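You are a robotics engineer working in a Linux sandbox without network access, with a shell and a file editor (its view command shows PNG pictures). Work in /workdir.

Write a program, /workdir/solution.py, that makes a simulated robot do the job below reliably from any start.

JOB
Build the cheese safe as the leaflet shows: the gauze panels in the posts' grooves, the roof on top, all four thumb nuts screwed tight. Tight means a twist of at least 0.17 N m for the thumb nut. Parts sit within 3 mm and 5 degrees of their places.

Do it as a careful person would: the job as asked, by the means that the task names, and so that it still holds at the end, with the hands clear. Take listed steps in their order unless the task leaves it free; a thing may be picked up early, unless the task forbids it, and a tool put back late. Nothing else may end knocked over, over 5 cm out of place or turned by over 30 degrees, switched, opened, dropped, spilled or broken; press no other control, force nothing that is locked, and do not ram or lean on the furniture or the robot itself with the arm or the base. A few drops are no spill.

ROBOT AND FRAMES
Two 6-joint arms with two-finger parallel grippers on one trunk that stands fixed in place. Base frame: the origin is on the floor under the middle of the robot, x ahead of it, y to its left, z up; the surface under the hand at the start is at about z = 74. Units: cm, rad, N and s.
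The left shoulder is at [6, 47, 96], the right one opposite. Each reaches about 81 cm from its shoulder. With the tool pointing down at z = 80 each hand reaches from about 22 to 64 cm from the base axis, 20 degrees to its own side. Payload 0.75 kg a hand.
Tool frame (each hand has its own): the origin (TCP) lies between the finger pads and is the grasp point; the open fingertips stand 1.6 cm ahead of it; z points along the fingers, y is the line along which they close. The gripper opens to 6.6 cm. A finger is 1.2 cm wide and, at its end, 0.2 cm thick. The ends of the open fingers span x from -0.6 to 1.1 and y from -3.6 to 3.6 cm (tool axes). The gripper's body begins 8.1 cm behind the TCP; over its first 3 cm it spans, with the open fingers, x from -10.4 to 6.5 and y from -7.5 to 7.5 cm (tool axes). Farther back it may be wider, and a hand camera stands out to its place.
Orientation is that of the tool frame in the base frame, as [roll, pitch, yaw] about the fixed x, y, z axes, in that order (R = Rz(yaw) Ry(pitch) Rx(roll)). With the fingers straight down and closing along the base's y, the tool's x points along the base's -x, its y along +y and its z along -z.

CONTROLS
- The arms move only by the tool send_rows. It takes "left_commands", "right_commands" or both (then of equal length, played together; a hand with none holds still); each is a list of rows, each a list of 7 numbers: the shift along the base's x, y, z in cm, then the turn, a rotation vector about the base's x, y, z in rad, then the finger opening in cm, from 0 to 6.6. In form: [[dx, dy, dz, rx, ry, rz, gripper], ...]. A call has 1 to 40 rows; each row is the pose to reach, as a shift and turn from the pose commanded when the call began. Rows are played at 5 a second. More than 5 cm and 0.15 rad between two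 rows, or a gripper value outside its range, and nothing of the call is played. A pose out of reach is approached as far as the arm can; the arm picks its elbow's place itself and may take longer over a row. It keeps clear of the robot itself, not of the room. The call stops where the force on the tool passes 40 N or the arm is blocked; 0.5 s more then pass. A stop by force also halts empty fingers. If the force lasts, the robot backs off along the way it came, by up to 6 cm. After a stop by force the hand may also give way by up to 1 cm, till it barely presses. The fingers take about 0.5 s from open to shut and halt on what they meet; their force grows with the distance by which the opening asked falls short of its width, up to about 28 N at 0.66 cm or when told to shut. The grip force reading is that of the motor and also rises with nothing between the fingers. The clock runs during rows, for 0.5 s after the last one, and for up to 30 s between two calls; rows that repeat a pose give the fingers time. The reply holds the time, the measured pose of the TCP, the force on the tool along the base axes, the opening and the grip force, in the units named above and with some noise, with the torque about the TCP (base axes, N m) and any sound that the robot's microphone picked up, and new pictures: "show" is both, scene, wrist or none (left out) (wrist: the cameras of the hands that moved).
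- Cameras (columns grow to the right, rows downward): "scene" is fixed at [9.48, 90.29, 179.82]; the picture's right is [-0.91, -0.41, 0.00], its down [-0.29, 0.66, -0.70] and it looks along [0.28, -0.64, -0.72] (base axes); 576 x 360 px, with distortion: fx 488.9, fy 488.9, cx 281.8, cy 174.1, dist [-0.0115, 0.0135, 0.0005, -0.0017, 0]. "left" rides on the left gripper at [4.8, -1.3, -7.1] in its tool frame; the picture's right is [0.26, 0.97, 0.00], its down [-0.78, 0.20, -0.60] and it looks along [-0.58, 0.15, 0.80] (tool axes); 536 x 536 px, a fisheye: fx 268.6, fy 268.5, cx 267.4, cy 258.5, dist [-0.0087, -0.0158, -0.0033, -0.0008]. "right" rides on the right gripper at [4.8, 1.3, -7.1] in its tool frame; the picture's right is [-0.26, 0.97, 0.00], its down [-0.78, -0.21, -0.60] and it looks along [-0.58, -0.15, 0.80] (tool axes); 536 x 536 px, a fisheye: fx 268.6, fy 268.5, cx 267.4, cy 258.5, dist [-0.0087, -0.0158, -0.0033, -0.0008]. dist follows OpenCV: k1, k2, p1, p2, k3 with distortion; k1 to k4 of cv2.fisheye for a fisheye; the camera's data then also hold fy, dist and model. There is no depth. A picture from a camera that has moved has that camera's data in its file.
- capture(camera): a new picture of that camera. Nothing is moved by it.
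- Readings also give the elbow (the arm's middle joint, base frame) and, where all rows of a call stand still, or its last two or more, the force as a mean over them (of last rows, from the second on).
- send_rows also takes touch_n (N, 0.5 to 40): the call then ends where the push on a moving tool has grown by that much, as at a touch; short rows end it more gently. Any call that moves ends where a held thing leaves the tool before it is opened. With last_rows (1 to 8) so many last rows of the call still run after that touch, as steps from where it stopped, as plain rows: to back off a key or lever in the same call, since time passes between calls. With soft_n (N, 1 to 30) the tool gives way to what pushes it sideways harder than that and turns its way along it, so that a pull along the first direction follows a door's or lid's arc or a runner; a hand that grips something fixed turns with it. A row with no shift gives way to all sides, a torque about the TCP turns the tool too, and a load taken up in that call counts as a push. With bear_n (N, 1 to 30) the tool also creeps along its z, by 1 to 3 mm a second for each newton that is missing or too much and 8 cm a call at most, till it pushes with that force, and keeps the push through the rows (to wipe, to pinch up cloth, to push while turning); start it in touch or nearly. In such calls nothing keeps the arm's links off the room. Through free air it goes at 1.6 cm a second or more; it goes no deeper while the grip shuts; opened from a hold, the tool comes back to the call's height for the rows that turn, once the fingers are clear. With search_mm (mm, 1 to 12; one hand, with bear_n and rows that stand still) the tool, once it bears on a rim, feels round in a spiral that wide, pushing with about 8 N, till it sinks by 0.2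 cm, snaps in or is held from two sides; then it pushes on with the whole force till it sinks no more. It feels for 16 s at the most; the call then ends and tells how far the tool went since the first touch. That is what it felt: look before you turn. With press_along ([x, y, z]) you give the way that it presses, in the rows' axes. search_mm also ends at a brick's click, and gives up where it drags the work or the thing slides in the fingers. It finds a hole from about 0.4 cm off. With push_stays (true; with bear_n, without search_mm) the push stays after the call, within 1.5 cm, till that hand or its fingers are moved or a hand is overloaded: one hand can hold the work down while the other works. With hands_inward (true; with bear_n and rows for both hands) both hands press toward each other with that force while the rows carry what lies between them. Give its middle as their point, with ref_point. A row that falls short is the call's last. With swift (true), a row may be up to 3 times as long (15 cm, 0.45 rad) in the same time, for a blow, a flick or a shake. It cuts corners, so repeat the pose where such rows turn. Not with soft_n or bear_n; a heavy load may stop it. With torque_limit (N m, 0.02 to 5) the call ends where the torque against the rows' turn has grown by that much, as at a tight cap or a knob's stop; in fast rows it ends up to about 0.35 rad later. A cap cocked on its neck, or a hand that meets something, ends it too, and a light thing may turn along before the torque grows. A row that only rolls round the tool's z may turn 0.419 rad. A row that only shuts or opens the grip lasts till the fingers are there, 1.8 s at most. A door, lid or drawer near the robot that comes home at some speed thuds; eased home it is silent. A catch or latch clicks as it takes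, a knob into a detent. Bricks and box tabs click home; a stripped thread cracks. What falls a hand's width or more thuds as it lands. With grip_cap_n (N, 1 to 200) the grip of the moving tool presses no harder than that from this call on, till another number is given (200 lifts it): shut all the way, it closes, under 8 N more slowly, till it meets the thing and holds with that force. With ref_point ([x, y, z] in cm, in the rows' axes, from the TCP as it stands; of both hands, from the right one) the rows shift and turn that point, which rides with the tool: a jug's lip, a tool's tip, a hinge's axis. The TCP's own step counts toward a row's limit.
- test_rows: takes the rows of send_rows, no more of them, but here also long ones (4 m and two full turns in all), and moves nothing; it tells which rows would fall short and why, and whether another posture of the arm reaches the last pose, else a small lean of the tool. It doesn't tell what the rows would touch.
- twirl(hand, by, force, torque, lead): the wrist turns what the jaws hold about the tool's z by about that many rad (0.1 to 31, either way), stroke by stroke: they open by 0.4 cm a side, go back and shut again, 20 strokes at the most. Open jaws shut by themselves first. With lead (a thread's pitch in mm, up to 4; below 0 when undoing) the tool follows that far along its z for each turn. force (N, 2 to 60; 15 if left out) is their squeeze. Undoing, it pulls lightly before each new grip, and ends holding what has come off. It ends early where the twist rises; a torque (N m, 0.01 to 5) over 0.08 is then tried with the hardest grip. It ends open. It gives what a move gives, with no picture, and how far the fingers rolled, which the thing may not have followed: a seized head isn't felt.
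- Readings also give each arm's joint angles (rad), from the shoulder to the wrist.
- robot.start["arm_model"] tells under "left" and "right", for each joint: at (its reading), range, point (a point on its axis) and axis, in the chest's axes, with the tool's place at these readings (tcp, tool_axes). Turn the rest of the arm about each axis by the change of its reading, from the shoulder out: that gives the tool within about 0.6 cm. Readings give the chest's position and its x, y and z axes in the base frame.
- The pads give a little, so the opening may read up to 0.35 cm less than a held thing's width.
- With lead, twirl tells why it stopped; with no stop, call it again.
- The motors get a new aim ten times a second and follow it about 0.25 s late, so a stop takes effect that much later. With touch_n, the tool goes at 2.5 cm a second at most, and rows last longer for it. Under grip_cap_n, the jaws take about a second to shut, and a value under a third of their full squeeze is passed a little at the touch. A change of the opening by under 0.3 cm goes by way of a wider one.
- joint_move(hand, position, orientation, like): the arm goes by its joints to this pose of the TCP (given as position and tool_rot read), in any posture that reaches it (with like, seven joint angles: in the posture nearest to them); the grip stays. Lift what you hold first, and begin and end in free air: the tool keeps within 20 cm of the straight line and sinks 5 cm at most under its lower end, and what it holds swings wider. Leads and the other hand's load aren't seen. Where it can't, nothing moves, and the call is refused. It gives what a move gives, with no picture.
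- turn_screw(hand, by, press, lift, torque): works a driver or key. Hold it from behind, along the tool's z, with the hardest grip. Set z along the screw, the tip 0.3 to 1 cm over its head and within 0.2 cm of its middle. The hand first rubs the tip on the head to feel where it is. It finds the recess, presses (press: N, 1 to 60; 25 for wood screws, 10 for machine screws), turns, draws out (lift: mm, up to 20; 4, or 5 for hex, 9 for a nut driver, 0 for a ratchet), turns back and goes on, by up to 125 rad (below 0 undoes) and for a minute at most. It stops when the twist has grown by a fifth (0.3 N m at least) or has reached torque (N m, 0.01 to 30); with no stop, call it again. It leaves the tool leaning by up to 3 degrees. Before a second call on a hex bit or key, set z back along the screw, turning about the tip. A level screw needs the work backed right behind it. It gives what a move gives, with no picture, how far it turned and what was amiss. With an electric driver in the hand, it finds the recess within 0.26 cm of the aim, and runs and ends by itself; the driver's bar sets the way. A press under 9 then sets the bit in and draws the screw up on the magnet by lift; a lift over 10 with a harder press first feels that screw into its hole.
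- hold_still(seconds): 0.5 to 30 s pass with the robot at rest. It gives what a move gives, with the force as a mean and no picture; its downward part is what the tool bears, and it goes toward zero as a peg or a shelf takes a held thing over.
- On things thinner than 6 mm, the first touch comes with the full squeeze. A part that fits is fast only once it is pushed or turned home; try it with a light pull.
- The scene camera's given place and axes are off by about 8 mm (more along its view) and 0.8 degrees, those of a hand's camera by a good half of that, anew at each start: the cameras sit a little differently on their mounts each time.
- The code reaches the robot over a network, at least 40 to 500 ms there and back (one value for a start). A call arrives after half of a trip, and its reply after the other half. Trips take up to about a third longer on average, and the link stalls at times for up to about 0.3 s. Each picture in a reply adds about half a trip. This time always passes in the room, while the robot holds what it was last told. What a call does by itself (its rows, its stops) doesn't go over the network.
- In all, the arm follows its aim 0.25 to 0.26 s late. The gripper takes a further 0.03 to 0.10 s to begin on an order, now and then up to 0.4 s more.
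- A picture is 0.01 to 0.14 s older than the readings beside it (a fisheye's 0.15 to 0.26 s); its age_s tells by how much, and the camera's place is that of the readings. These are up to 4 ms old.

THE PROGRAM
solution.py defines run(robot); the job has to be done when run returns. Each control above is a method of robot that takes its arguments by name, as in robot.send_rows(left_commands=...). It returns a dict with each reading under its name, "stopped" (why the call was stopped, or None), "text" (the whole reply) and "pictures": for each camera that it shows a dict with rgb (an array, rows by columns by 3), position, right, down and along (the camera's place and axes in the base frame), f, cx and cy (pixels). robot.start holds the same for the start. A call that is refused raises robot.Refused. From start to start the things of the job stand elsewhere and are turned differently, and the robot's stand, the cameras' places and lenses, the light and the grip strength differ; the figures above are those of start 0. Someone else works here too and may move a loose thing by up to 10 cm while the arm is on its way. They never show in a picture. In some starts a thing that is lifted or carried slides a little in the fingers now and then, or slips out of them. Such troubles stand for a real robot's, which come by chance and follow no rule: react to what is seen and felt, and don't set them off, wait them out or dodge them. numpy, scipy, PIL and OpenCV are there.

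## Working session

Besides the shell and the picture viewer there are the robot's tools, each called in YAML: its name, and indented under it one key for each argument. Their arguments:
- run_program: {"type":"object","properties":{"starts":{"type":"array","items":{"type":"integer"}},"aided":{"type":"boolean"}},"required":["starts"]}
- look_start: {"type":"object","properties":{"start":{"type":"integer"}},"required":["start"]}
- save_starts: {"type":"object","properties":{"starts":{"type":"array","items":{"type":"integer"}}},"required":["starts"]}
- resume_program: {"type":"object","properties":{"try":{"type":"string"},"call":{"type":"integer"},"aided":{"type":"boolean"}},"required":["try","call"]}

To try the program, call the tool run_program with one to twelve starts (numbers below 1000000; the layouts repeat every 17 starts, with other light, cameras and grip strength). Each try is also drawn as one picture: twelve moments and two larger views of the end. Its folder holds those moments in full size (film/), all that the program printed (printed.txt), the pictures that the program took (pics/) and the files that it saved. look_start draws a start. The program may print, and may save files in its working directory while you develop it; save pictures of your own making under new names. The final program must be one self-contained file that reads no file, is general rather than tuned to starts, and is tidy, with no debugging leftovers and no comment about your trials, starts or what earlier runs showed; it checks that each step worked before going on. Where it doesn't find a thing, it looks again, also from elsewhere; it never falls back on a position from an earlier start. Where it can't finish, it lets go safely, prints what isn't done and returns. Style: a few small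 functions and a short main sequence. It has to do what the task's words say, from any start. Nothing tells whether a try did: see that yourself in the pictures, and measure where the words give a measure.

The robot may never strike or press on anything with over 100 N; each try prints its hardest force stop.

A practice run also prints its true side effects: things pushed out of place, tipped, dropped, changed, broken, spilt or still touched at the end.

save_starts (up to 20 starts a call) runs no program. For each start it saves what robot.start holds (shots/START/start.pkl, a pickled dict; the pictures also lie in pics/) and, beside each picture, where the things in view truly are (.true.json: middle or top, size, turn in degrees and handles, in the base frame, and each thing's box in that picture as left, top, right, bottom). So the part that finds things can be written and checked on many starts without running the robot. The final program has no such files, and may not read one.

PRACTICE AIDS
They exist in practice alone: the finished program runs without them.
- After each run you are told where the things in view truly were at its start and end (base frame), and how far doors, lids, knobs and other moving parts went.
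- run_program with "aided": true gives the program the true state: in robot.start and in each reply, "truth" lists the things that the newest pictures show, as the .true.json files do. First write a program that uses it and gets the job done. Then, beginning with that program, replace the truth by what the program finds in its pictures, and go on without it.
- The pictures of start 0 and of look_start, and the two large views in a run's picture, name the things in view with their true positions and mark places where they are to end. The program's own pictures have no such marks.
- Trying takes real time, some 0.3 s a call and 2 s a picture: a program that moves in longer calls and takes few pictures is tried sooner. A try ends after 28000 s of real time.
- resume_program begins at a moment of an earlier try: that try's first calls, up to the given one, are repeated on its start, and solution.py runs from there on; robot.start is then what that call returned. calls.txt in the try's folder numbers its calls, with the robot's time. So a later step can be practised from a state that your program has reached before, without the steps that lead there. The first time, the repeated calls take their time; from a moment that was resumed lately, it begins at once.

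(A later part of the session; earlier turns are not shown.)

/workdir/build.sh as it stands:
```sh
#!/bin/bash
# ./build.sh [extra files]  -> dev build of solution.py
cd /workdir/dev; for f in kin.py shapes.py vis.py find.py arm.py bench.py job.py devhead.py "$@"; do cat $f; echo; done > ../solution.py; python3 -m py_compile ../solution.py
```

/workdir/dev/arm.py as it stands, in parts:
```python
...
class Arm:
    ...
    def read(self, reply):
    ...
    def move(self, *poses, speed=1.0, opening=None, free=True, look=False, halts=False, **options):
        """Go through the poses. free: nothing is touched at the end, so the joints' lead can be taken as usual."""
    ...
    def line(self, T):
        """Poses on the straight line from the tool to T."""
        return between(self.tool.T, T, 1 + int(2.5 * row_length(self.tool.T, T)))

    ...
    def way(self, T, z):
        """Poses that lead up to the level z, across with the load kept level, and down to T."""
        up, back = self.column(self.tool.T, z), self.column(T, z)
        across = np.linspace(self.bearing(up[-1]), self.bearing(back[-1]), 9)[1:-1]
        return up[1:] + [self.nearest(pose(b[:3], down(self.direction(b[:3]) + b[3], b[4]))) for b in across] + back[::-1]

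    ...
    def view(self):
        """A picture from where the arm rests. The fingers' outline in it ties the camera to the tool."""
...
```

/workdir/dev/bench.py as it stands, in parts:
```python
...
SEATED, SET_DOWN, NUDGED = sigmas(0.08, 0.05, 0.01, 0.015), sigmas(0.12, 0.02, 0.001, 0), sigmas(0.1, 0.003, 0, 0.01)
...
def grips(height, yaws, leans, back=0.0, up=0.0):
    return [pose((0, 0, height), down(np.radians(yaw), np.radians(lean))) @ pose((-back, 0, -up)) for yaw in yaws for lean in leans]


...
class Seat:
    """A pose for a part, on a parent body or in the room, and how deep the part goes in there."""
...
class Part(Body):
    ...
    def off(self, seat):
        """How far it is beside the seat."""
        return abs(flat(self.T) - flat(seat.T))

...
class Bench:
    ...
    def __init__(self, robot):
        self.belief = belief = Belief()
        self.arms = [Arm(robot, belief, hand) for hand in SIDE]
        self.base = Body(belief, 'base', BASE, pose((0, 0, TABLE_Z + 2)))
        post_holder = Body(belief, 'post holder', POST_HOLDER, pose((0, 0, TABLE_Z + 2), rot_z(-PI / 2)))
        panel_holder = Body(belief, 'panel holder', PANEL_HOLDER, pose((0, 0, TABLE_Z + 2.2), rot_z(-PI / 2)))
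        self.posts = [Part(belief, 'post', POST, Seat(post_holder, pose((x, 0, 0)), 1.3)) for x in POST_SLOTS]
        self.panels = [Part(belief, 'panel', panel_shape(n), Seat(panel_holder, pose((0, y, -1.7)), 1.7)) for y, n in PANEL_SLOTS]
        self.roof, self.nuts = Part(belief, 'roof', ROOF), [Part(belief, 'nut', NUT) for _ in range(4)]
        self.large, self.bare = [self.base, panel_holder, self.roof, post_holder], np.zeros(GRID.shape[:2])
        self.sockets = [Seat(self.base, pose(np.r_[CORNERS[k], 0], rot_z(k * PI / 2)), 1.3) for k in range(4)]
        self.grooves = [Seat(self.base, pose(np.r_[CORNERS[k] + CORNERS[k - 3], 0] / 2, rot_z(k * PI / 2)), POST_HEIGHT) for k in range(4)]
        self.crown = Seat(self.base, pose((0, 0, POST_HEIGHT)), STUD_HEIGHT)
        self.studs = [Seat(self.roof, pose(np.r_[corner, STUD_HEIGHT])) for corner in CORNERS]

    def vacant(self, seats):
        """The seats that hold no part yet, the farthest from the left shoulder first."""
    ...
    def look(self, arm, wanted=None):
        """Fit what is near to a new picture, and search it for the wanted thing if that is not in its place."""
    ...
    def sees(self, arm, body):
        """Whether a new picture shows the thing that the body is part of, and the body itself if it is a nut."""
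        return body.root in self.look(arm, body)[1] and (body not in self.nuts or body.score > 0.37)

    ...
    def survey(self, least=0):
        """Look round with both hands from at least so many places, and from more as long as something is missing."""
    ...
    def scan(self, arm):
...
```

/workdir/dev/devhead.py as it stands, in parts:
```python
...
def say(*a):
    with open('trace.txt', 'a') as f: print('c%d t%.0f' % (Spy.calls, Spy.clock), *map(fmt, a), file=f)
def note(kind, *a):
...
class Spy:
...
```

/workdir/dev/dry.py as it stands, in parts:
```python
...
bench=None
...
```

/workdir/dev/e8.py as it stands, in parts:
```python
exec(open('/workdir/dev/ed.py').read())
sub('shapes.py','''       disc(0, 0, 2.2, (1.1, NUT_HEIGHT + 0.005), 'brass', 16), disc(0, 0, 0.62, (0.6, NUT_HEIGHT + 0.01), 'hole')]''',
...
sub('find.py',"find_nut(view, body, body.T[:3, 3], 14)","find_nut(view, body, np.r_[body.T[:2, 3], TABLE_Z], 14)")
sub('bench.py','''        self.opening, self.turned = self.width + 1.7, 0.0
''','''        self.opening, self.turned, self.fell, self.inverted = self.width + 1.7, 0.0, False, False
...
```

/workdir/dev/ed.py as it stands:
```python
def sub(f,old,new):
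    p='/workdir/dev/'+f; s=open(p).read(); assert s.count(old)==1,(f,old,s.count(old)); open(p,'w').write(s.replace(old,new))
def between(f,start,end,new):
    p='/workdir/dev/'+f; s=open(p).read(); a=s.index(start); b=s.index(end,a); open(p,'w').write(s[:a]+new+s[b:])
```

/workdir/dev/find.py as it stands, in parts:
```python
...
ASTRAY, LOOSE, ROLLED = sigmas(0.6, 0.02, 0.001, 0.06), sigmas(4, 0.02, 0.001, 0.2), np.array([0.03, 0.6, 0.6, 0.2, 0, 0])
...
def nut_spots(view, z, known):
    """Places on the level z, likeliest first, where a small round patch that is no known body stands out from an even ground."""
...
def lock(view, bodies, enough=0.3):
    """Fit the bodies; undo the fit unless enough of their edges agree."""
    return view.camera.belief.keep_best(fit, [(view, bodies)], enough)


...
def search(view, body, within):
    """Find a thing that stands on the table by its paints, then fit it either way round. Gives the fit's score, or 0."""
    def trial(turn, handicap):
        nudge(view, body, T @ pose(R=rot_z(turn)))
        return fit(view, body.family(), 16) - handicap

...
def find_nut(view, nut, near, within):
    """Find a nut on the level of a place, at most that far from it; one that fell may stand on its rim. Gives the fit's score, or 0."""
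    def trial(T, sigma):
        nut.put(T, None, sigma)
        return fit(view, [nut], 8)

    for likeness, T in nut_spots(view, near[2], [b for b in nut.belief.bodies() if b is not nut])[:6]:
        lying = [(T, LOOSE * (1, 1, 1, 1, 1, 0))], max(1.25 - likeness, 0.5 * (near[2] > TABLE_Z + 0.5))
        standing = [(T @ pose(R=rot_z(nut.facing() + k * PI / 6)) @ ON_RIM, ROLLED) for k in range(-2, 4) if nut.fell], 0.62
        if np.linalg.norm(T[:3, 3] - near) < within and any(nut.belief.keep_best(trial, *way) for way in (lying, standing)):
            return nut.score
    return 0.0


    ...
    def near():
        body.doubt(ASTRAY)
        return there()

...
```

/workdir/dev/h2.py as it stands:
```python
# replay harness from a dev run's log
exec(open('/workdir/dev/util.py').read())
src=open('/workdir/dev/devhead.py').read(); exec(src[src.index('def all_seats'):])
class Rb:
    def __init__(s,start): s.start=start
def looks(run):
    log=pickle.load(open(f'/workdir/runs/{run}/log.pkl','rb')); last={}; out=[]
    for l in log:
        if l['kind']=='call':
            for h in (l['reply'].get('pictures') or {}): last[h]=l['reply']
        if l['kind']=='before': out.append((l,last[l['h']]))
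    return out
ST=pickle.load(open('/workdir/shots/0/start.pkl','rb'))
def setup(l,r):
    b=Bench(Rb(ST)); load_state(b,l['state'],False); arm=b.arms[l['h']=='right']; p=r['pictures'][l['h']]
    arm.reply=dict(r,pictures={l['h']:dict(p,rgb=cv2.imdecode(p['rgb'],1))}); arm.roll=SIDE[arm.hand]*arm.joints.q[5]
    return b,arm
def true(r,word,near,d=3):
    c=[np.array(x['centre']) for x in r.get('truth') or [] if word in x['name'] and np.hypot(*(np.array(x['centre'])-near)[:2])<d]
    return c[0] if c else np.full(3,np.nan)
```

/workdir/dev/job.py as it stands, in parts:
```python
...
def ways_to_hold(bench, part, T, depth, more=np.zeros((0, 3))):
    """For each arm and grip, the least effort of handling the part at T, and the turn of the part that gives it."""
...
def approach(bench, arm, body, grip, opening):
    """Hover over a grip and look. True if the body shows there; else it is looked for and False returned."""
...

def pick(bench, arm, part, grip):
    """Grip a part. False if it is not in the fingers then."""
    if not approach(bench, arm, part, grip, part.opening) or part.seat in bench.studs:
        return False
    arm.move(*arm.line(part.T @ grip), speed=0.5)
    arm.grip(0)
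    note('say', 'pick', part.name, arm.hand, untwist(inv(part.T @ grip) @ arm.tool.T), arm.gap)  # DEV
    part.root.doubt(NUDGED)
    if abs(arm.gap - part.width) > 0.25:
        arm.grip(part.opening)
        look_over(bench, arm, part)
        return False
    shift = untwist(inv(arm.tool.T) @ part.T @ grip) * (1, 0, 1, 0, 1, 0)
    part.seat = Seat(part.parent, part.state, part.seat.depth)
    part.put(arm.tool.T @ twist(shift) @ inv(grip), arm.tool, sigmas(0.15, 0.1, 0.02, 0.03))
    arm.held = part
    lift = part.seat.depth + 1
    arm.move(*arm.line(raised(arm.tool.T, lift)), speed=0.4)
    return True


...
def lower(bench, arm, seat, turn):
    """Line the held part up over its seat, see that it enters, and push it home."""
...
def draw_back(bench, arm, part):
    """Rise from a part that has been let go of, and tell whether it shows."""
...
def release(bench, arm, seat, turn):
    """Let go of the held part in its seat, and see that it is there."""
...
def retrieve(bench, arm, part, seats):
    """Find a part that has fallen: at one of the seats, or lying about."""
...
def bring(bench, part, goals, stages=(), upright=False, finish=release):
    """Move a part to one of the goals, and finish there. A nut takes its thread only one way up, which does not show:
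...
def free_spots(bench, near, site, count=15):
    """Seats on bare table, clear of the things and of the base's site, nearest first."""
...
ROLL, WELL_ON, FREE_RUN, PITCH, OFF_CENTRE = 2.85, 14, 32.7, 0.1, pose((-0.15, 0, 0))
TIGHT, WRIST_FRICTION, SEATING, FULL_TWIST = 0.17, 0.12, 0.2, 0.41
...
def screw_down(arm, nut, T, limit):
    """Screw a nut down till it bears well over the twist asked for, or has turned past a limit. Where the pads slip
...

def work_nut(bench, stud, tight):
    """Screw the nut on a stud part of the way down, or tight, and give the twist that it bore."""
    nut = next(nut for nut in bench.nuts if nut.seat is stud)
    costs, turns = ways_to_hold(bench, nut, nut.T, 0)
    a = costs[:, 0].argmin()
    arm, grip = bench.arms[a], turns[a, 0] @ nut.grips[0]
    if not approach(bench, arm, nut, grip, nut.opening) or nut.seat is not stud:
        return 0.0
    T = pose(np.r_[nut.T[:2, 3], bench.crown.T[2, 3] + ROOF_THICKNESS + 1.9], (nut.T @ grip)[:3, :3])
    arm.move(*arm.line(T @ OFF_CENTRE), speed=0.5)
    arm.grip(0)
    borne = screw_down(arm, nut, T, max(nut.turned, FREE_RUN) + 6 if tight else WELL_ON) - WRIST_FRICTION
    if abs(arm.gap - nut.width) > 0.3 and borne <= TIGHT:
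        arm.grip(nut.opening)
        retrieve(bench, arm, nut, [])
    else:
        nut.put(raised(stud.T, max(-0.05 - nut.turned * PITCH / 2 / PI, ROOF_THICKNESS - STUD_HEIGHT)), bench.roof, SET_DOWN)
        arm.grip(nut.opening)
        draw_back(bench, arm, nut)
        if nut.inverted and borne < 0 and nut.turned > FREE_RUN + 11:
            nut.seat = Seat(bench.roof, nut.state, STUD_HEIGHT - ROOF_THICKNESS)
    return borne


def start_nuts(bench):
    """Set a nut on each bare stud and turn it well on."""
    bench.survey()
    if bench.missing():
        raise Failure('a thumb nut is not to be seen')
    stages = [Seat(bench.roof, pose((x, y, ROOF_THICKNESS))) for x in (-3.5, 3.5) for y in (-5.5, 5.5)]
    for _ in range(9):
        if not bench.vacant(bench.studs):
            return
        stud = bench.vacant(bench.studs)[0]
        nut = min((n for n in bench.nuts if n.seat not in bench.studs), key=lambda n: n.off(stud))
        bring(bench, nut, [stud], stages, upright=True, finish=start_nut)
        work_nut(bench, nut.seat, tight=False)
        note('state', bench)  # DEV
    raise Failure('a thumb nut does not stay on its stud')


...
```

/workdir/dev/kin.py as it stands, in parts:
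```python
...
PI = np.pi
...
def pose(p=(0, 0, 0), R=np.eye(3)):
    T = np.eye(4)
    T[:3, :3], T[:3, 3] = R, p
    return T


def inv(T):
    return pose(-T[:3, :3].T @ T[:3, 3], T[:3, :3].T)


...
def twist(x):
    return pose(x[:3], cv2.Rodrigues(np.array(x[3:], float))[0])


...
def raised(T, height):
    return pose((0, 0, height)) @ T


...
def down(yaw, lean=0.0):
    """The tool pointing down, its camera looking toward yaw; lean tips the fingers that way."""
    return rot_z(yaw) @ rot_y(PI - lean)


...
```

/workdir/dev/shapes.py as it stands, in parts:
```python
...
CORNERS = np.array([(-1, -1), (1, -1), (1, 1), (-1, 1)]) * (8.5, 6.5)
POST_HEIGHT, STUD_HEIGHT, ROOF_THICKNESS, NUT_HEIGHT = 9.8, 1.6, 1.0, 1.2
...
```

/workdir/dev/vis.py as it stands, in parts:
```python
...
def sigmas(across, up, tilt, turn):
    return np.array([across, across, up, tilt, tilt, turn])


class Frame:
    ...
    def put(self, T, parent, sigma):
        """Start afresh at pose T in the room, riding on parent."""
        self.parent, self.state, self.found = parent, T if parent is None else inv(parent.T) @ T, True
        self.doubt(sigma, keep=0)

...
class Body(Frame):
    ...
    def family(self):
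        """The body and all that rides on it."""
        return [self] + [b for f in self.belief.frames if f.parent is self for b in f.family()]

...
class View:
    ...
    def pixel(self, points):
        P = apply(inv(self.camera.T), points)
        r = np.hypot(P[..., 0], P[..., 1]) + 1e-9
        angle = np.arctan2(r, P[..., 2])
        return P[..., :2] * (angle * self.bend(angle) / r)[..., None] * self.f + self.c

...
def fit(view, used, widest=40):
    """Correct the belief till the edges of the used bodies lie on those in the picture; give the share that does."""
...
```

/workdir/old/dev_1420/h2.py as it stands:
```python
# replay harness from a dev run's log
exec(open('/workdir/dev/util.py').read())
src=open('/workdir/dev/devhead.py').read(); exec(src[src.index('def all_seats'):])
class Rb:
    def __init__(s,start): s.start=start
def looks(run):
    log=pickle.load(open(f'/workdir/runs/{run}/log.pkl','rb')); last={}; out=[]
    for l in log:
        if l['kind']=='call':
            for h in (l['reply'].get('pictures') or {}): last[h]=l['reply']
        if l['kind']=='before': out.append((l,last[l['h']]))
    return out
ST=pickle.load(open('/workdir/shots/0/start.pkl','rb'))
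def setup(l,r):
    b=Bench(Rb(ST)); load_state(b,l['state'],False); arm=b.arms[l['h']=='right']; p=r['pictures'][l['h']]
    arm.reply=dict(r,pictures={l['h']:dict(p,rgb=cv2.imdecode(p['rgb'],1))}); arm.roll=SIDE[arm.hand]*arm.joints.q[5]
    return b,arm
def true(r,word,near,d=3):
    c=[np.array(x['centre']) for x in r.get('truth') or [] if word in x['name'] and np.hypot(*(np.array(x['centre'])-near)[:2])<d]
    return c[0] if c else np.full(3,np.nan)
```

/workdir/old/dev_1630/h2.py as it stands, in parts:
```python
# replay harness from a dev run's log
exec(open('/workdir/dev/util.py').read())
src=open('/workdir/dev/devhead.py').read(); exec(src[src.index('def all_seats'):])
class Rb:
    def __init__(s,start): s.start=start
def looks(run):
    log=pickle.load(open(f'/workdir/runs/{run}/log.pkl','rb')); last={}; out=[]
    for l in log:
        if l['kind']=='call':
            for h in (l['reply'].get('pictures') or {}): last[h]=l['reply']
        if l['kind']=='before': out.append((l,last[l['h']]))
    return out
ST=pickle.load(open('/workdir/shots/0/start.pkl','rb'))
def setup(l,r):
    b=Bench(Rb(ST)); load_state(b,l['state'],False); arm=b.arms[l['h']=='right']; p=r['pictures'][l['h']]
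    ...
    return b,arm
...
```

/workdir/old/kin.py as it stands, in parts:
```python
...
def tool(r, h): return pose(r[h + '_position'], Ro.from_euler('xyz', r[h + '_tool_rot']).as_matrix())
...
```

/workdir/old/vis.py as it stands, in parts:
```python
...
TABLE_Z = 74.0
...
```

```bash
cd /workdir && cp -r dev old/dev_1800 2>/dev/null; grep -n "def sees" -A8 dev/vis.py; grep -n "def pixel" -A10 dev/vis.py; cat > dev/e9.py <<'EOF'
exec(open('/workdir/dev/ed.py').read())
sub('find.py', '''    def trial(T, sigma):
        nut.put(T, None, sigma)
        return fit(view, [nut], 8)
''', '''    def trial(T, sigma, widest=8):
        nut.put(T, None, sigma)
        return fit(view, [nut], widest)
''')
sub('find.py', '''        lying = [(T, LOOSE * (1, 1, 1, 1, 1, 0))], max(1.25 - likeness, 0.5 * (near[2] > TABLE_Z + 0.5))
''', '''        lying = [(T, LOOSE * (1, 1, 1, 1, 1, 0), widest) for widest in widths], max(1.25 - likeness, least)
''')
sub('find.py', '''    for likeness, T in nut_spots(view, near[2],''', '''    widths, least = ((8, 14), 0.5) if near[2] > TABLE_Z + 0.5 else ((8,), 0)
    for likeness, T in nut_spots(view, near[2],''')
sub('bench.py', '''        self.studs = [Seat(self.roof, pose(np.r_[corner, STUD_HEIGHT])) for corner in CORNERS]
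''', '''        self.studs = [Seat(self.roof, pose(np.r_[corner, STUD_HEIGHT])) for corner in CORNERS]
        self.stages = [Seat(self.roof, pose((x, y, ROOF_THICKNESS))) for x in (-3.5, 3.5) for y in (-5.5, 5.5)]
''')
sub('job.py', '''    stages = [Seat(bench.roof, pose((x, y, ROOF_THICKNESS))) for x in (-3.5, 3.5) for y in (-5.5, 5.5)]
''', '')
sub('job.py', 'bring(bench, nut, [stud], stages, upright', 'bring(bench, nut, [stud], bench.stages, upright')
sub('job.py', '''    part.seat = Seat(part.parent, part.state, part.seat.depth)
    part.put(arm.tool.T @ twist(shift) @ inv(grip), arm.tool, sigmas(0.15, 0.1, 0.02, 0.03))
    arm.held = part
    lift = part.seat.depth + 1
    arm.move(*arm.line(raised(arm.tool.T, lift)), speed=0.4)
    return True
''', '''    lift(arm, part, arm.tool.T @ twist(shift) @ inv(grip))
    return True
''')
sub('job.py', '''def pick(bench, arm, part, grip):''', '''def lift(arm, part, T):
    """Lift a part that is in the fingers at T clear of its seat."""
    part.seat = Seat(part.parent, part.state, part.seat.depth)
    part.put(T, arm.tool, sigmas(0.15, 0.1, 0.02, 0.03))
    arm.held = part
    arm.move(*arm.line(raised(arm.tool.T, part.seat.depth + 1)), speed=0.4)


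def pick(bench, arm, part, grip):''')
between('job.py', 'def work_nut(bench, stud, tight):', 'def start_nuts(bench):', '''def take_off(bench, arm, nut):
    """Lift the gripped nut, which has not taken the thread, off its stud and lay it down."""
    a = bench.arms.index(arm)
    ways = [(seat, *ways_to_hold(bench, nut, seat.T, 0)) for seat in bench.stages + free_spots(bench, nut, bench.base.T, 25)]
    seat, _, turns = min(ways, key=lambda way: way[1][a, 0])
    try:
        lift(arm, nut, arm.tool.T @ inv(OFF_CENTRE) @ inv(nut.grips[0]))
        lower(bench, arm, seat, turns[a, 0])
        release(bench, arm, seat, turns[a, 0])
    except Slipped:
        retrieve(bench, arm, nut, [])


def work_nut(bench, stud, tight):
    """Screw the nut on a stud part of the way down, or tight, and give the twist that it bore."""
    nut = next(nut for nut in bench.nuts if nut.seat is stud)
    costs, turns = ways_to_hold(bench, nut, nut.T, 0)
    a = costs[:, 0].argmin()
    arm, grip = bench.arms[a], turns[a, 0] @ nut.grips[0]
    if not approach(bench, arm, nut, grip, nut.opening) or nut.seat is not stud:
        return 0.0
    T = pose(np.r_[nut.T[:2, 3], bench.crown.T[2, 3] + ROOF_THICKNESS + 1.9], (nut.T @ grip)[:3, :3])
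    arm.move(*arm.line(T @ OFF_CENTRE), speed=0.5)
    arm.grip(0)
    if nut.fell and not nut.twist and nut.turned > FREE_RUN + 16:
        note('say', 'TAKE OFF')  # DEV
        take_off(bench, arm, nut)
        return 0.0
    borne = screw_down(arm, nut, T, max(nut.turned, FREE_RUN) + 6 if tight else WELL_ON) - WRIST_FRICTION
    if abs(arm.gap - nut.width) > 0.3 and borne <= TIGHT:
        arm.grip(nut.opening)
        retrieve(bench, arm, nut, [])
    else:
        nut.put(raised(stud.T, max(-0.05 - nut.turned * PITCH / 2 / PI, ROOF_THICKNESS - STUD_HEIGHT)), bench.roof, SET_DOWN)
        arm.grip(nut.opening)
        draw_back(bench, arm, nut)
    return borne


''')
EOF
cat dev/ed.py
```

```text
189:    def sees(self, uv):
190-        i = np.clip(np.round(uv).astype(int), 0, len(self.open) - 1)
191-        return self.open[i[..., 1], i[..., 0]]
192-
193-    def cast(self, bodies, uv):
194-        return cast(bodies, self.camera.T[:3, 3], self.ray(uv))
195-
196-
197-def cast(bodies, eye, rays):
176:    def pixel(self, points):
177-        P = apply(inv(self.camera.T), points)
178-        r = np.hypot(P[..., 0], P[..., 1]) + 1e-9
179-        angle = np.arctan2(r, P[..., 2])
180-        return P[..., :2] * (angle * self.bend(angle) / r)[..., None] * self.f + self.c
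181-
182-    def ray(self, uv):
183-        m = (np.asarray(uv, float) - self.c) / self.f
184-        angle = r = np.hypot(m[..., 0], m[..., 1]) + 1e-9
185-        for _ in range(5):
186-            angle = r / self.bend(angle)
def sub(f,old,new):
    p='/workdir/dev/'+f; s=open(p).read(); assert s.count(old)==1,(f,old,s.count(old)); open(p,'w').write(s.replace(old,new))
def between(f,start,end,new):
    p='/workdir/dev/'+f; s=open(p).read(); a=s.index(start); b=s.index(end,a); open(p,'w').write(s[:a]+new+s[b:])
```

```bash
cd /workdir && python3 - <<'EOF'
s=open('dev/e9.py').read()
s=s.replace('''    if nut.fell and not nut.twist and nut.turned > FREE_RUN + 16:
        note('say', 'TAKE OFF')  # DEV
        take_off(bench, arm, nut)
        return 0.0
''','')
s=s.replace('''        retrieve(bench, arm, nut, [])
    else:
        nut.put(raised''','''        retrieve(bench, arm, nut, [])
    elif borne < 0 and nut.turned > FREE_RUN + 13:
        take_off(bench, arm, nut)
    else:
        nut.put(raised''')
s=s.replace('''    a = bench.arms.index(arm)
''','''    note('say', 'TAKE OFF')  # DEV
    a, nut.inverted, nut.fell = bench.arms.index(arm), nut.fell, True
''')
s+='''
sub('job.py', 'for margin in (0.08, 0.06, 0.03, 0, 0):', 'for margin in (0.08, 0.06, 0.03, 0, 0, 0, 0):')
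sub('bench.py', """            elif body not in shown and not body.parent and not lock(view, body.family(), 0.45):
                search(view, body, 14)
""", """            elif not (body in shown or body.parent or lock(view, body.family(), 0.45)) and view.sees(view.pixel(body.T[:3, 3])):
                search(view, body, 14)
""")
'''
open('dev/e9.py','w').write(s)
EOF
cat dev/t14.py; (time python3 dev/t14.py > /tmp/t14_old.txt 2>&1); python3 dev/e9.py && python3 dev/t14.py > /tmp/t14_new.txt 2>&1; cut -c1-200 /tmp/t14_old.txt | tail -5; diff <(sed -E 's/[0-9.]+s$//' /tmp/t14_old.txt) <(sed -E 's/[0-9.]+s$//' /tmp/t14_new.txt) | cut -c1-250 | head -20
```

```text
exec(open('/workdir/dev/util.py').read())
def note(k,*a):
    if k=='search': print('    search',a[0].name,'%.2f'%a[1],np.round(a[2],2))
ims=[]
for s in map(int,sys.argv[1:]):
    C=logged(f'01[23]_start{s}'); B=Belief(); rb=Replay(C[0]['reply']); arms={h:Arm(rb,B,h) for h in SIDE}
    tr={t['name']:t for c in C for t in c['reply'].get('truth') or []}; tn=np.array([t['centre'] for t in truth(s) if 'nut' in t['name']])
    base=Body(B,'cheese safe base',BASE,pose((0,0,76))); roof=Body(B,'cheese safe roof',ROOF,pose((0,0,74))); ph=Body(B,'post holder',POST_HOLDER,pose((0,0,76),rot_z(-PI/2))); nh=Body(B,'panel holder',PANEL_HOLDER,pose((0,0,76.2),rot_z(-PI/2)))
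    posts=[Body(B,'post',POST,pose((x,0,0)),ph,sigmas(.05,.02,.01,.02)) for x in POST_SLOTS]
    pan=[Body(B,'panel',panel_shape(l),pose((0,y,-1.7)),nh,sigmas(.1,.02,.02,.005)) for y,l in PANEL_SLOTS]
    nuts=[Body(B,'nut',NUT) for _ in range(8)]
    for k,c in enumerate([c for c in C if c['reply'].get('pictures')]):
        if k%4==3: continue
        for h,p in c['reply']['pictures'].items():
            A=arms[h]; A.read(c['reply']); v=View(p,A.camera); t0=time.time(); out=[]
            lock(v,A.fingers)
            for b in sorted((base,nh,roof,ph),key=lambda b:not b.found):
                ok=b.found and lock(v,b.family(),.45) or search(v,b,15 if b.found else 200)
                out.append('%s:%d %.2f/%d'%(b.name[-6:],ok,b.score,b.count))
            for n in nuts:
                if n.found: ok=lock(v,[n],.3); out.append('n%d %.2f/%d'%(ok,n.score,n.count))
            for sc,T in nut_spots(v,TABLE_Z):
                n=[n for n in nuts if not n.found][0]; n.put(T,None,sigmas(4,.02,.001,0)); ok=lock(v,[n],.5,8); n.found=ok
                out.append('NEW(%.2f %.0f,%.0f d%.1f) %.2f/%d'%(sc,T[0,3],T[1,3],np.linalg.norm(tn[:,:2]-T[:2,3],axis=1).min(),n.score,n.count))
            print(s,h[0],' '.join(out),'%.1fs'%(time.time()-t0)); ims.append(draw(v,1,(0,0,536,400)))
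    for b in (base,nh,roof,ph): t=tr[b.name]; print('  ',b.name,b.found,b.T[:2,3]-t['centre'][:2],round((np.degrees(heading(b.T))-t['yaw']+90)%360-90,1))
    print('  nuts',[float(round(np.linalg.norm(tn[:,:2]-n.T[:2,3],axis=1).min(),1)) for n in nuts if n.found])
save(ims[-6:],3)
  File "/workdir/dev/t14.py", line 28, in <module>
    save(ims[-6:],3)
    ~~~~^^^^^^^^^^^^
  File "<string>", line 27, in save
ValueError: max() iterable argument is empty
real	0m0.300s
user	0m0.260s
sys	0m0.040s
```

```bash
cd /workdir && cat > dev/t49.py <<'EOF'
exec(open('/workdir/dev/h2.py').read()); np.set_printoptions(precision=2,suppress=True)
from multiprocessing import Pool
def one(run):
    out=[]
    for l,r in looks(run)[:6]:
        b,arm=setup(l,r); view,shown=b.look(arm)
        for body in b.large:
            if body.found and body not in shown and not lock(view,body.family(),0.45):
                seen=view.sees(view.pixel(body.T[:3,3])); T0=body.T; s=search(view,body,14)
                if s: out.append((run,l['call'],body.name,bool(seen),round(s,2),body.count,(body.T-T0)[:2,3]))
    return out
with Pool(2) as p:
    for o in p.map(one,[d.split('/')[-2] for d in sorted(glob.glob('/workdir/runs/03[5679]*/log.pkl'))]):
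        for x in o: print(*x)
for l,r in looks('039_start150'):
    if l['call'] in (196,207,218):
        b,arm=setup(l,r); b.scan(arm); print(l['call'],[(n.found,n.T[:3,3]) for n in b.nuts if n.fell])
    if l['call'] in (204,):
        b,arm=setup(l,r); h=b.large[1]; T0=h.T; b.scan(arm); print('   holder',T0[:2,3],h.T[:2,3],h.score,h.count)
EOF
time python3 dev/t49.py
```

```text
196 [(True, array([27.31, 10.14, 86.82])), (True, array([35.45, -3.02, 87.11]))]
   holder [32.26 33.39] [32.26 33.4 ] 0.0 0
207 [(True, array([27.3 , 10.12, 86.82])), (True, array([35.43, -3.03, 87.11]))]
218 [(True, array([27.31, 10.08, 86.81])), (True, array([35.46, -3.05, 87.11]))]
real	0m49.366s
user	1m22.827s
sys	0m2.013s
```

```bash
cd /workdir && cat > dev/x12.py <<'EOF'
_set_nuts, _take_off = set_nuts, take_off
def take_off(*a):
    global PAST_THREAD
    PAST_THREAD = -0.42
    _take_off(*a)
def set_nuts(bench):
    global PAST_THREAD
    bench.survey()
    stud = bench.studs[int(Spy.clock * 10) % 4]
    nuts = sorted((n for n in bench.nuts if n.found), key=lambda n: n.off(stud))
    nut = nuts[0]
    say('INJECT flip; stud', stud.T[:2, 3])
    nut.fell = nut.inverted = True
    bring(bench, nut, bench.stages)
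    nut.fell, nut.inverted, PAST_THREAD = True, False, -9
    for n in nuts[1:]: n.off = lambda s: 999
    bench.studs = [stud]
    say('INJECT done')
    _set_nuts(bench)
EOF
cat > dev/dry11.py <<'EOF'
PAST_THREAD=-9
def screw_down(arm,nut,T,limit):
    if limit>30 and not getattr(nut,'once',0):
        nut.once=1; nut.fell=True; nut.turned=54; return 0
    return .45
EOF
./build.sh x12.py && (python3 dev/dry.py 0 3 6 11 /workdir/dev/dry11.py > /tmp/a.txt 2>&1 & python3 dev/dry.py 5 7 15 16 /workdir/dev/dry11.py > /tmp/b.txt 2>&1; wait); cat /tmp/a.txt /tmp/b.txt | grep -v "nut is tight" | sed 's/.*ro[LR][0-9:]* //' | cut -c1-600
```

```text
/workdir/dev/job.py:177: RuntimeWarning: invalid value encountered in arccos
  note('say', 'at', part.name, untwist(inv(seat.T) @ part.T @ inv(turn)), part.height(home), 'in hand', inv(part.state)[:3, 3], 'lean %.0f' % np.degrees(np.arccos(-part.state[2, 2])), '%.2f' % part.score, arm.gap, arm.reply[arm.hand + '_contact_force'])  # DEV
nuR40*:51 nuL0:20 nuR30*:29 nuL0:8 nuR30*:30 nuL0:8 nuR30*:29 nuL0:8 nuR47*:15 nuR137*:13 nuR30*:41 nuL0:20 nuL47*:15 nuL137*:13 nuL0:8 nuL47*:15 nuL137*:13 nuL0:8 nuR47*:21 nuR137*:13 nuR30*:29 nuL0:8 | t1163 c405 v187 (np.float64(1.1), 'hand right c112 nut') 9s
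nuR15*:32 nuR0:15 nuR0:14 nuR15*:25 nuL0:8 nuR15*:25 nuL0:8 nuL47*:15 nuL137*:13 nuL0:8 nuR47*:51 nuL137*:12 nuL0*:31 nuR0:15 nuL47*:15 nuL137*:13 nuL0:8 nuL47*:15 nuL137*:13 nuL0:8 | t1121 c388 v177 (np.float64(0.4), 'hand right c255 None') 8s
nuR0:27 nuR15*:30 nuL0:13 nuR30*:29 nuL0:8 nuR30*:29 nuL0:8 nuR47*:15 nuR137*:13 nuR0:23 nuL47*:14 nuL137*:13 nuL0:8 nuL47*:15 nuL137*:13 nuL0:13 nuL47*:15 nuL137*:13 nuL0:8 | t1186 c408 v187 (np.float64(0.3), 'hand left c86 panel') 10s
nuR40*:50 nuL0:19 nuR15*:24 nuL0:8 nuR0:9 nuR15*:24 nuL0:8 nuL47*:15 nuL137*:13 nuL0:8 nuR47*:15 nuR137*:13 nuR0:8 nuR47*:15 nuR137*:13 nuR0:9 nuL47*:35 nuL137*:13 nuL0:8 | t1139 c391 v178 (np.float64(0.6), 'hand left c354 None') 11s
/workdir/dev/job.py:177: RuntimeWarning: invalid value encountered in arccos
  note('say', 'at', part.name, untwist(inv(seat.T) @ part.T @ inv(turn)), part.height(home), 'in hand', inv(part.state)[:3, 3], 'lean %.0f' % np.degrees(np.arccos(-part.state[2, 2])), '%.2f' % part.score, arm.gap, arm.reply[arm.hand + '_contact_force'])  # DEV
nuR40*:44 nuR0:8 nuR30*:29 nuL0:8 nuR0*:23 nuL0:8 nuR0*:23 nuL0:8 nuR47*:14 nuR137*:13 nuR0:8 nuL47*:14 nuL137*:13 nuL0:8 nuL47*:14 nuL137*:13 nuL0:8 nuL47*:15 nuL137*:13 nuL0:8 | t1156 c403 v187 (np.float64(0.8), 'hand left c56 post') 9s
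nuR30*:29 nuL0:8 nuR30*:31 nuL0:8 nuL15*:29 nuL0:8 nuR30*:29 nuL0:8 nuR47*:17 nuR137*:13 nuR30*:30 nuL0:8 nuR47*:23 nuR137*:13 nuR30*:30 nuL0:8 nuL47*:23 nuR137*:18 nuR30*:30 nuL0:8 nuL47*:21 nuR137*:14 nuR0:22 | t1220 c422 v193 (np.float64(0.8), 'hand left c333 nut') 8s
nuR0:25 nuR0:8 nuR15*:25 nuL0:8 nuR15*:25 nuL0:8 nuR47*:14 nuR137*:13 nuR0:25 nuL47*:14 nuL137*:14 nuL0:8 nuL47*:14 nuL137*:14 nuL0:8 nuL47*:15 nuL137*:14 nuL0:8 | t1159 c394 v181 (np.float64(1.0), 'hand left c78 None') 9s
nuR30*:29 nuL0:8 nuR30*:33 nuL0:8 nuR30*:29 nuL0:8 nuR40*:37 nuL0:8 nuL47*:15 nuL137*:13 nuL0:8 nuL47*:15 nuL137*:13 nuL0:8 nuL47*:15 nuL137*:13 nuL0:8 nuL47*:15 nuL137*:13 nuL0:8 | t1119 c388 v179 (np.float64(1.8), 'hand right c105 None') 9s
```

run_program:
  starts: [154,155,156,159,161,164,166,170]
  aided: true

```text
start 154: the program ran to its end; ended at 952 s after 403 calls; force stops 0; side effects: none; picture: runs/040_start154/film.png
truly, at the start (base frame, cm): cheese safe base middle [36.6, 3.5, 75.0], turned -128.0 degrees; corner post middle [51.5, 40.9, 81.0], turned -98.0 degrees; corner post middle [50.7, 35.5, 81.0], turned -98.0 degrees; corner post middle [49.9, 30.0, 81.0], turned -98.0 degrees; corner post middle [49.1, 24.6, 81.0], turned -98.0 degrees; short gauze panel middle [23.8, 34.9, 79.3], turned -101.0 degrees; long gauze panel middle [28.5, 34.0, 79.3], turned -101.0 degrees; short gauze panel middle [33.2, 33.1, 79.3], turned -101.0 degrees; long gauze panel middle [37.9, 32.2, 79.3], turned -101.0 degrees; cheese safe roof middle [37.0, -29.9, 75.9], turned -80.0 degrees; thumb nut middle [31.8, -50.8, 74.6], turned 3.0 degrees; thumb nut middle [42.4, -13.5, 74.6], turned 29.0 degrees; thumb nut middle [54.0, 0.6, 74.6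], turned -80.0 degrees; thumb nut middle [53.9, -21.3, 74.6], turned -25.0 degrees; post holder middle [50.3, 32.8, 75.0], turned -98.0 degrees; panel holder middle [30.9, 33.5, 75.1], turned -101.0 degrees
truly, at the end (base frame, cm): cheese safe base middle [32.2, 6.3, 75.0], turned -110.0 degrees; corner post middle [41.1, 12.1, 81.1], turned 157.0 degrees; corner post middle [28.9, 16.5, 81.1], turned -110.0 degrees; corner post middle [23.2, 0.5, 81.0], turned -21.0 degrees; corner post middle [35.4, -3.9, 81.0], turned 71.0 degrees; short gauze panel middle [29.2, -1.7, 80.8], turned -20.0 degrees; short gauze panel middle [35.0, 14.3, 80.9], turned -20.0 degrees; long gauze panel middle [26.0, 8.5, 80.8], turned -110.0 degrees; cheese safe roof middle [32.2, 6.3, 87.7], turned -110.0 degrees; thumb nut middle [31.8, -50.8, 74.6], turned 3.0 degrees; thumb nut middle [42.4, -13.5, 74.6], turned 29.0 degrees; thumb nut middle [41.2, 12.1, 87.4], turned -126.0 degrees; panel holder middle [30.9, 33.5, 75.1], turned -101.0 degrees; post holder middle [50.3, 32.8, 75.0], turned -99.0 degrees
A thumb nut is tight, with a twist of about 0.31 N m.
calls 403 clock 952 real 1292 in calls 1216

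start 155: the program ran to its end; ended at 1007 s after 415 calls; force stops 0; side effects: none; picture: runs/040_start155/film.png
truly, at the start (base frame, cm): cheese safe base middle [38.1, 10.2, 75.0], turned -16.0 degrees; corner post middle [51.6, 45.5, 81.0], turned -92.0 degrees; corner post middle [51.3, 40.0, 81.0], turned -92.0 degrees; corner post middle [51.1, 34.6, 81.0], turned -92.0 degrees; corner post middle [50.8, 29.1, 81.0], turned -92.0 degrees; short gauze panel middle [24.9, 40.2, 79.3], turned -90.0 degrees; long gauze panel middle [29.7, 40.2, 79.3], turned -90.0 degrees; short gauze panel middle [34.5, 40.2, 79.3], turned -90.0 degrees; long gauze panel middle [39.3, 40.2, 79.3], turned -90.0 degrees; cheese safe roof middle [36.5, -17.6, 75.9], turned -89.0 degrees; thumb nut middle [52.7, -17.4, 74.6], turned 102.0 degrees; thumb nut middle [36.2, -32.3, 74.6], turned 156.0 degrees; thumb nut middle [38.6, -38.8, 74.6], turned 55.0 degrees; panel holder middle [32.1, 40.2, 75.1], turned -90.0 degrees; post holder middle [51.2, 37.3, 75.0], turned -92.0 degrees; leaflet middle [68.5, -3.3, 87.3], turned -95.0 degrees
truly, at the end (base frame, cm): cheese safe base middle [31.9, 7.2, 75.0], turned -107.0 degrees; corner post middle [35.6, -2.8, 81.1], turned 73.0 degrees; corner post middle [40.7, 13.4, 81.0], turned 164.0 degrees; corner post middle [28.3, 17.3, 81.0], turned -108.0 degrees; corner post middle [23.2, 1.1, 81.0], turned -20.0 degrees; short gauze panel middle [29.4, -0.9, 80.8], turned -17.0 degrees; short gauze panel middle [34.5, 15.3, 80.8], turned -17.0 degrees; long gauze panel middle [25.8, 9.2, 80.8], turned -107.0 degrees; cheese safe roof middle [32.0, 7.2, 87.7], turned -108.0 degrees; thumb nut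 middle [23.2, 1.1, 87.4], turned 116.0 degrees; thumb nut middle [36.2, -32.3, 74.6], turned 156.0 degrees; thumb nut middle [38.6, -38.8, 74.6], turned 55.0 degrees; thumb nut middle [47.3, -39.4, 74.6], turned 52.0 degrees; panel holder middle [32.1, 40.2, 75.1], turned -90.0 degrees; post holder middle [51.2, 37.3, 75.0], turned -92.0 degrees
A thumb nut is tight, with a twist of about 0.34 N m.
calls 415 clock 1007 real 1350 in calls 1267

start 156: the program ran to its end; ended at 1055 s after 415 calls; force stops 0; side effects: none; picture: runs/040_start156/film.png
truly, at the start (base frame, cm): cheese safe base middle [41.9, 4.4, 75.0], turned 35.0 degrees; corner post middle [58.8, 42.4, 81.0], turned -109.0 degrees; corner post middle [57.0, 37.3, 81.0], turned -109.0 degrees; corner post middle [55.2, 32.1, 81.0], turned -109.0 degrees; corner post middle [53.4, 26.9, 81.0], turned -109.0 degrees; short gauze panel middle [29.5, 32.9, 79.3], turned -94.0 degrees; long gauze panel middle [34.3, 32.6, 79.3], turned -94.0 degrees; short gauze panel middle [39.1, 32.3, 79.3], turned -94.0 degrees; long gauze panel middle [43.9, 31.9, 79.3], turned -94.0 degrees; cheese safe roof middle [38.7, -26.2, 75.9], turned -74.0 degrees; thumb nut middle [62.8, -41.6, 74.6], turned 165.0 degrees; thumb nut middle [49.0, -43.9, 74.6], turned 72.0 degrees; thumb nut middle [61.2, -32.5, 74.6], turned -86.0 degrees; thumb nut middle [59.6, -21.7, 74.6], turned -90.0 degrees; panel holder middle [36.7, 32.4, 75.1], turned -94.0 degrees; post holder middle [56.1, 34.7, 75.0], turned -109.0 degrees
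truly, at the end (base frame, cm): cheese safe base middle [33.8, 6.3, 75.0], turned 75.0 degrees; corner post middle [42.3, 12.9, 81.1], turned 165.0 degrees; corner post middle [29.7, 16.3, 81.0], turned -105.0 degrees; corner post middle [25.3, -0.2, 81.1], turned -14.0 degrees; corner post middle [37.9, -3.6, 81.1], turned 72.0 degrees; short gauze panel middle [31.6, -1.8, 80.9], turned -15.0 degrees; short gauze panel middle [36.0, 14.6, 80.9], turned -15.0 degrees; long gauze panel middle [27.5, 8.0, 80.8], turned -105.0 degrees; cheese safe roof middle [33.9, 6.3, 87.7], turned -105.0 degrees; thumb nut middle [62.8, -41.6, 74.6], turned 165.0 degrees; thumb nut middle [49.0, -43.9, 74.6], turned 72.0 degrees; thumb nut middle [61.2, -32.5, 74.6], turned -86.0 degrees; thumb nut middle [37.9, -3.6, 87.4], turned 63.0 degrees; panel holder middle [36.7, 32.4, 75.1], turned -94.0 degrees; post holder middle [56.1, 34.7, 75.0], turned -109.0 degrees
A thumb nut is tight, with a twist of about 0.29 N m.
calls 415 clock 1055 real 1446 in calls 1356

start 159: the program ran to its end; ended at 1129 s after 439 calls; force stops 0; side effects: none; picture: runs/040_start159/film.png
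truly, at the start (base frame, cm): cheese safe base middle [44.3, 6.8, 75.0], turned 10.0 degrees; corner post middle [62.0, 30.1, 81.0], turned -92.0 degrees; corner post middle [61.8, 24.6, 81.0], turned -92.0 degrees; corner post middle [61.6, 19.1, 81.0], turned -92.0 degrees; corner post middle [61.4, 13.6, 81.0], turned -92.0 degrees; short gauze panel middle [38.0, 28.7, 79.3], turned -85.0 degrees; long gauze panel middle [42.8, 29.1, 79.3], turned -85.0 degrees; short gauze panel middle [47.6, 29.5, 79.3], turned -85.0 degrees; long gauze panel middle [52.3, 29.8, 79.3], turned -85.0 degrees; cheese safe roof middle [48.3, -43.2, 75.9], turned -98.0 degrees; thumb nut middle [66.9, -26.5, 74.6], turned 47.0 degrees; thumb nut middle [67.9, -34.5, 74.6], turned -134.0 degrees; thumb nut middle [47.9, -14.9, 74.6], turned 80.0 degrees; thumb nut middle [55.1, -15.3, 74.6], turned 16.0 degrees
truly, at the end (base frame, cm): cheese safe base middle [38.5, 6.3, 75.0], turned 77.0 degrees; corner post middle [42.9, -3.4, 81.1], turned 78.0 degrees; corner post middle [30.2, -0.6, 81.0], turned -13.0 degrees; corner post middle [46.7, 13.1, 81.0], turned 168.0 degrees; corner post middle [34.1, 16.0, 81.0], turned -105.0 degrees; short gauze panel middle [36.6, -2.0, 80.9], turned -13.0 degrees; long gauze panel middle [44.8, 4.9, 80.8], turned -103.0 degrees; cheese safe roof middle [38.4, 6.3, 87.7], turned -103.0 degrees; thumb nut middle [66.9, -26.5, 74.6], turned 47.0 degrees; thumb nut middle [67.9, -34.5, 74.6], turned -134.0 degrees; thumb nut middle [34.1, 16.0, 87.4], turned -22.0 degrees; thumb nut middle [55.1, -15.3, 74.6], turned 16.0 degrees; panel holder middle [45.2, 29.3, 75.1], turned -85.0 degrees
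A thumb nut is tight, with a twist of about 0.33 N m.
calls 439 clock 1129 real 1491 in calls 1386

start 161: the program ran to its end; ended at 572 s after 180 calls; force stops 0; side effects: none; picture: runs/040_start161/film.png
truly, at the start (base frame, cm): cheese safe base middle [40.1, 13.4, 75.0], turned 129.0 degrees; corner post middle [56.8, 57.1, 81.0], turned -102.0 degrees; corner post middle [55.6, 51.8, 81.0], turned -102.0 degrees; corner post middle [54.4, 46.4, 81.0], turned -102.0 degrees; corner post middle [53.2, 41.0, 81.0], turned -102.0 degrees; short gauze panel middle [27.9, 46.0, 79.3], turned -114.0 degrees; long gauze panel middle [32.3, 44.0, 79.3], turned -114.0 degrees; short gauze panel middle [36.6, 42.0, 79.3], turned -114.0 degrees; long gauze panel middle [41.0, 40.0, 79.3], turned -114.0 degrees; cheese safe roof middle [39.1, -21.8, 75.9], turned 68.0 degrees; thumb nut middle [57.8, 13.1, 74.6], turned 76.0 degrees; thumb nut middle [64.9, -27.4, 74.6], turned 179.0 degrees; thumb nut middle [54.2, -6.5, 74.6], turned -173.0 degrees; panel holder middle [34.5, 43.0, 75.1], turned -114.0 degrees; post holder middle [55.0, 49.1, 75.0], turned -102.0 degrees
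truly, at the end (base frame, cm): cheese safe base middle [33.4, 6.0, 75.0], turned 71.0 degrees; corner post middle [42.2, 11.9, 81.0], turned 161.0 degrees; corner post middle [29.9, 16.1, 81.0], turned -111.0 degrees; corner post middle [24.4, 0.0, 81.0], turned -19.0 degrees; corner post middle [36.8, -4.2, 81.1], turned 71.0 degrees; short gauze panel middle [30.6, -2.1, 80.8], turned 161.0 degrees; cheese safe roof middle [33.2, 5.9, 87.7], turned 71.0 degrees; thumb nut middle [29.9, 16.1, 87.4], turned 34.0 degrees; thumb nut middle [57.8, 13.1, 74.6], turned 76.0 degrees; thumb nut middle [64.9, -27.4, 74.6], turned 179.0 degrees; thumb nut middle [54.2, -6.5, 74.6], turned -173.0 degrees; panel holder middle [34.5, 43.0, 75.1], turned -114.0 degrees; post holder middle [55.0, 49.0, 75.0], turned -102.0 degrees
A thumb nut is tight, with a twist of about 0.31 N m.
calls 180 clock 572 real 787 in calls 730

start 164: the program ran to its end; ended at 1180 s after 465 calls; force stops 0; side effects: none; picture: runs/040_start164/film.png
truly, at the start (base frame, cm): cheese safe base middle [33.1, 11.9, 75.0], turned 174.0 degrees; corner post middle [54.7, 52.1, 81.0], turned -102.0 degrees; corner post middle [53.5, 46.7, 81.0], turned -102.0 degrees; corner post middle [52.3, 41.3, 81.0], turned -102.0 degrees; corner post middle [51.1, 36.0, 81.0], turned -102.0 degrees; short gauze panel middle [22.6, 37.4, 79.3], turned -102.0 degrees; long gauze panel middle [27.3, 36.4, 79.3], turned -102.0 degrees; short gauze panel middle [32.0, 35.4, 79.3], turned -102.0 degrees; long gauze panel middle [36.7, 34.4, 79.3], turned -102.0 degrees; cheese safe roof middle [30.1, -26.1, 75.9], turned 81.0 degrees; thumb nut middle [40.7, -3.0, 74.6], turned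 -129.0 degrees; thumb nut middle [56.8, -23.7, 74.6], turned 16.0 degrees; thumb nut middle [23.4, -4.8, 74.6], turned -63.0 degrees; thumb nut middle [50.5, -11.8, 74.6], turned 115.0 degrees; panel holder middle [29.7, 35.9, 75.1], turned -102.0 degrees; post holder middle [52.9, 44.0, 75.0], turned -102.0 degrees
truly, at the end (base frame, cm): cheese safe base middle [31.2, 7.9, 75.0], turned -110.0 degrees; corner post middle [34.3, -2.3, 81.0], turned 69.0 degrees; corner post middle [40.3, 13.6, 81.0], turned 160.0 degrees; corner post middle [28.1, 18.2, 81.0], turned -114.0 degrees; corner post middle [22.1, 2.2, 81.1], turned -20.0 degrees; short gauze panel middle [28.2, 0.0, 80.8], turned -21.0 degrees; cheese safe roof middle [31.3, 8.0, 87.7], turned -111.0 degrees; thumb nut middle [45.1, -25.3, 74.6], turned 144.0 degrees; thumb nut middle [28.1, 18.2, 87.4], turned -149.0 degrees; panel holder middle [29.7, 35.9, 75.1], turned -102.0 degrees; post holder middle [52.8, 44.0, 75.0], turned -102.0 degrees
A thumb nut is tight, with a twist of about 0.24 N m.
calls 465 clock 1180 real 1527 in calls 1429

start 166: the program ran to its end; ended at 920 s after 366 calls; force stops 0; side effects: none; picture: runs/040_start166/film.png
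truly, at the start (base frame, cm): cheese safe base middle [42.5, -0.9, 75.0], turned -5.0 degrees; corner post middle [53.0, 35.2, 81.0], turned -88.0 degrees; corner post middle [53.2, 29.7, 81.0], turned -88.0 degrees; corner post middle [53.3, 24.2, 81.0], turned -88.0 degrees; corner post middle [53.5, 18.7, 81.0], turned -88.0 degrees; short gauze panel middle [26.5, 32.4, 79.3], turned -100.0 degrees; long gauze panel middle [31.2, 31.6, 79.3], turned -100.0 degrees; short gauze panel middle [35.9, 30.8, 79.3], turned -100.0 degrees; long gauze panel middle [40.7, 30.0, 79.3], turned -100.0 degrees; cheese safe roof middle [41.3, -29.8, 75.9], turned -95.0 degrees; thumb nut middle [25.0, -13.7, 74.6], turned 9.0 degrees; thumb nut middle [53.8, -14.0, 74.6], turned -145.0 degrees; thumb nut middle [49.1, -15.1, 74.6], turned 88.0 degrees; thumb nut middle [58.7, -25.7, 74.6], turned -176.0 degrees; panel holder middle [33.6, 31.2, 75.1], turned -100.0 degrees; post holder middle [53.3, 27.0, 75.0], turned -88.0 degrees
truly, at the end (base frame, cm): cheese safe base middle [32.6, 6.5, 75.0], turned 71.0 degrees; corner post middle [35.9, -3.7, 81.1], turned 70.0 degrees; corner post middle [23.7, 0.7, 81.0], turned -19.0 degrees; short gauze panel middle [29.8, -1.5, 80.9], turned -20.0 degrees; cheese safe roof middle [32.5, 6.6, 87.7], turned -109.0 degrees; thumb nut middle [25.0, -13.7, 74.6], turned 9.0 degrees; thumb nut middle [53.8, -14.0, 74.6], turned -145.0 degrees; thumb nut middle [45.0, 50.6, 75.2], turned -131.0 degrees; thumb nut middle [58.7, -25.7, 74.6], turned -176.0 degrees; panel holder middle [33.6, 31.2, 75.1], turned -100.0 degrees; post holder middle [53.3, 27.0, 75.0], turned -88.0 degrees
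Stopped, as the left arm was stopped on its way: out of reach. Not done: the thumb nuts.
calls 366 clock 920 real 1237 in calls 1157

start 170: the program ran to its end; ended at 324 s after 102 calls; force stops 0; side effects: none; picture: runs/040_start170/film.png
truly, at the start (base frame, cm): cheese safe base middle [55.5, 5.8, 75.0], turned 37.0 degrees; corner post middle [60.2, 42.3, 81.0], turned -70.0 degrees; corner post middle [62.2, 37.1, 81.0], turned -70.0 degrees; corner post middle [64.1, 31.9, 81.0], turned -70.0 degrees; corner post middle [66.0, 26.8, 81.0], turned -70.0 degrees; short gauze panel middle [35.6, 37.7, 79.3], turned -89.0 degrees; long gauze panel middle [40.4, 37.8, 79.3], turned -89.0 degrees; short gauze panel middle [45.2, 37.8, 79.3], turned -89.0 degrees; long gauze panel middle [50.0, 37.9, 79.3], turned -89.0 degrees; cheese safe roof middle [47.3, -25.9, 75.9], turned -89.0 degrees; thumb nut middle [59.4, -44.6, 74.6], turned 158.0 degrees; thumb nut middle [69.2, -36.6, 74.6], turned 56.0 degrees; thumb nut middle [60.8, -26.6, 74.6], turned 90.0 degrees; thumb nut middle [66.4, -17.0, 74.6], turned 175.0 degrees
truly, at the end (base frame, cm): cheese safe base middle [40.9, 14.1, 75.0], turned 55.0 degrees; corner post middle [41.4, 3.4, 81.0], turned 55.0 degrees; corner post middle [51.1, 17.4, 81.0], turned 146.0 degrees; corner post middle [30.7, 10.7, 81.0], turned -35.0 degrees; corner post middle [30.6, 25.8, 75.2], turned -32.0 degrees; short gauze panel middle [35.2, 37.6, 79.3], turned -89.0 degrees; long gauze panel middle [40.4, 37.8, 79.3], turned -89.0 degrees; short gauze panel middle [45.2, 37.8, 79.3], turned -89.0 degrees; long gauze panel middle [50.0, 37.9, 79.3], turned -89.0 degrees;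 cheese safe roof middle [47.3, -25.9, 75.9], turned -89.0 degrees; thumb nut middle [59.4, -44.6, 74.6], turned 158.0 degrees; thumb nut middle [69.2, -36.6, 74.6], turned 56.0 degrees; thumb nut middle [66.4, -17.0, 74.6], turned 175.0 degrees; panel holder middle [42.8, 37.8, 75.1], turned -89.0 degrees
Stopped, as the post fell and cannot be found. Not done: the posts, the panels, the roof, the thumb nuts.
calls 102 clock 324 real 455 in calls 395
```

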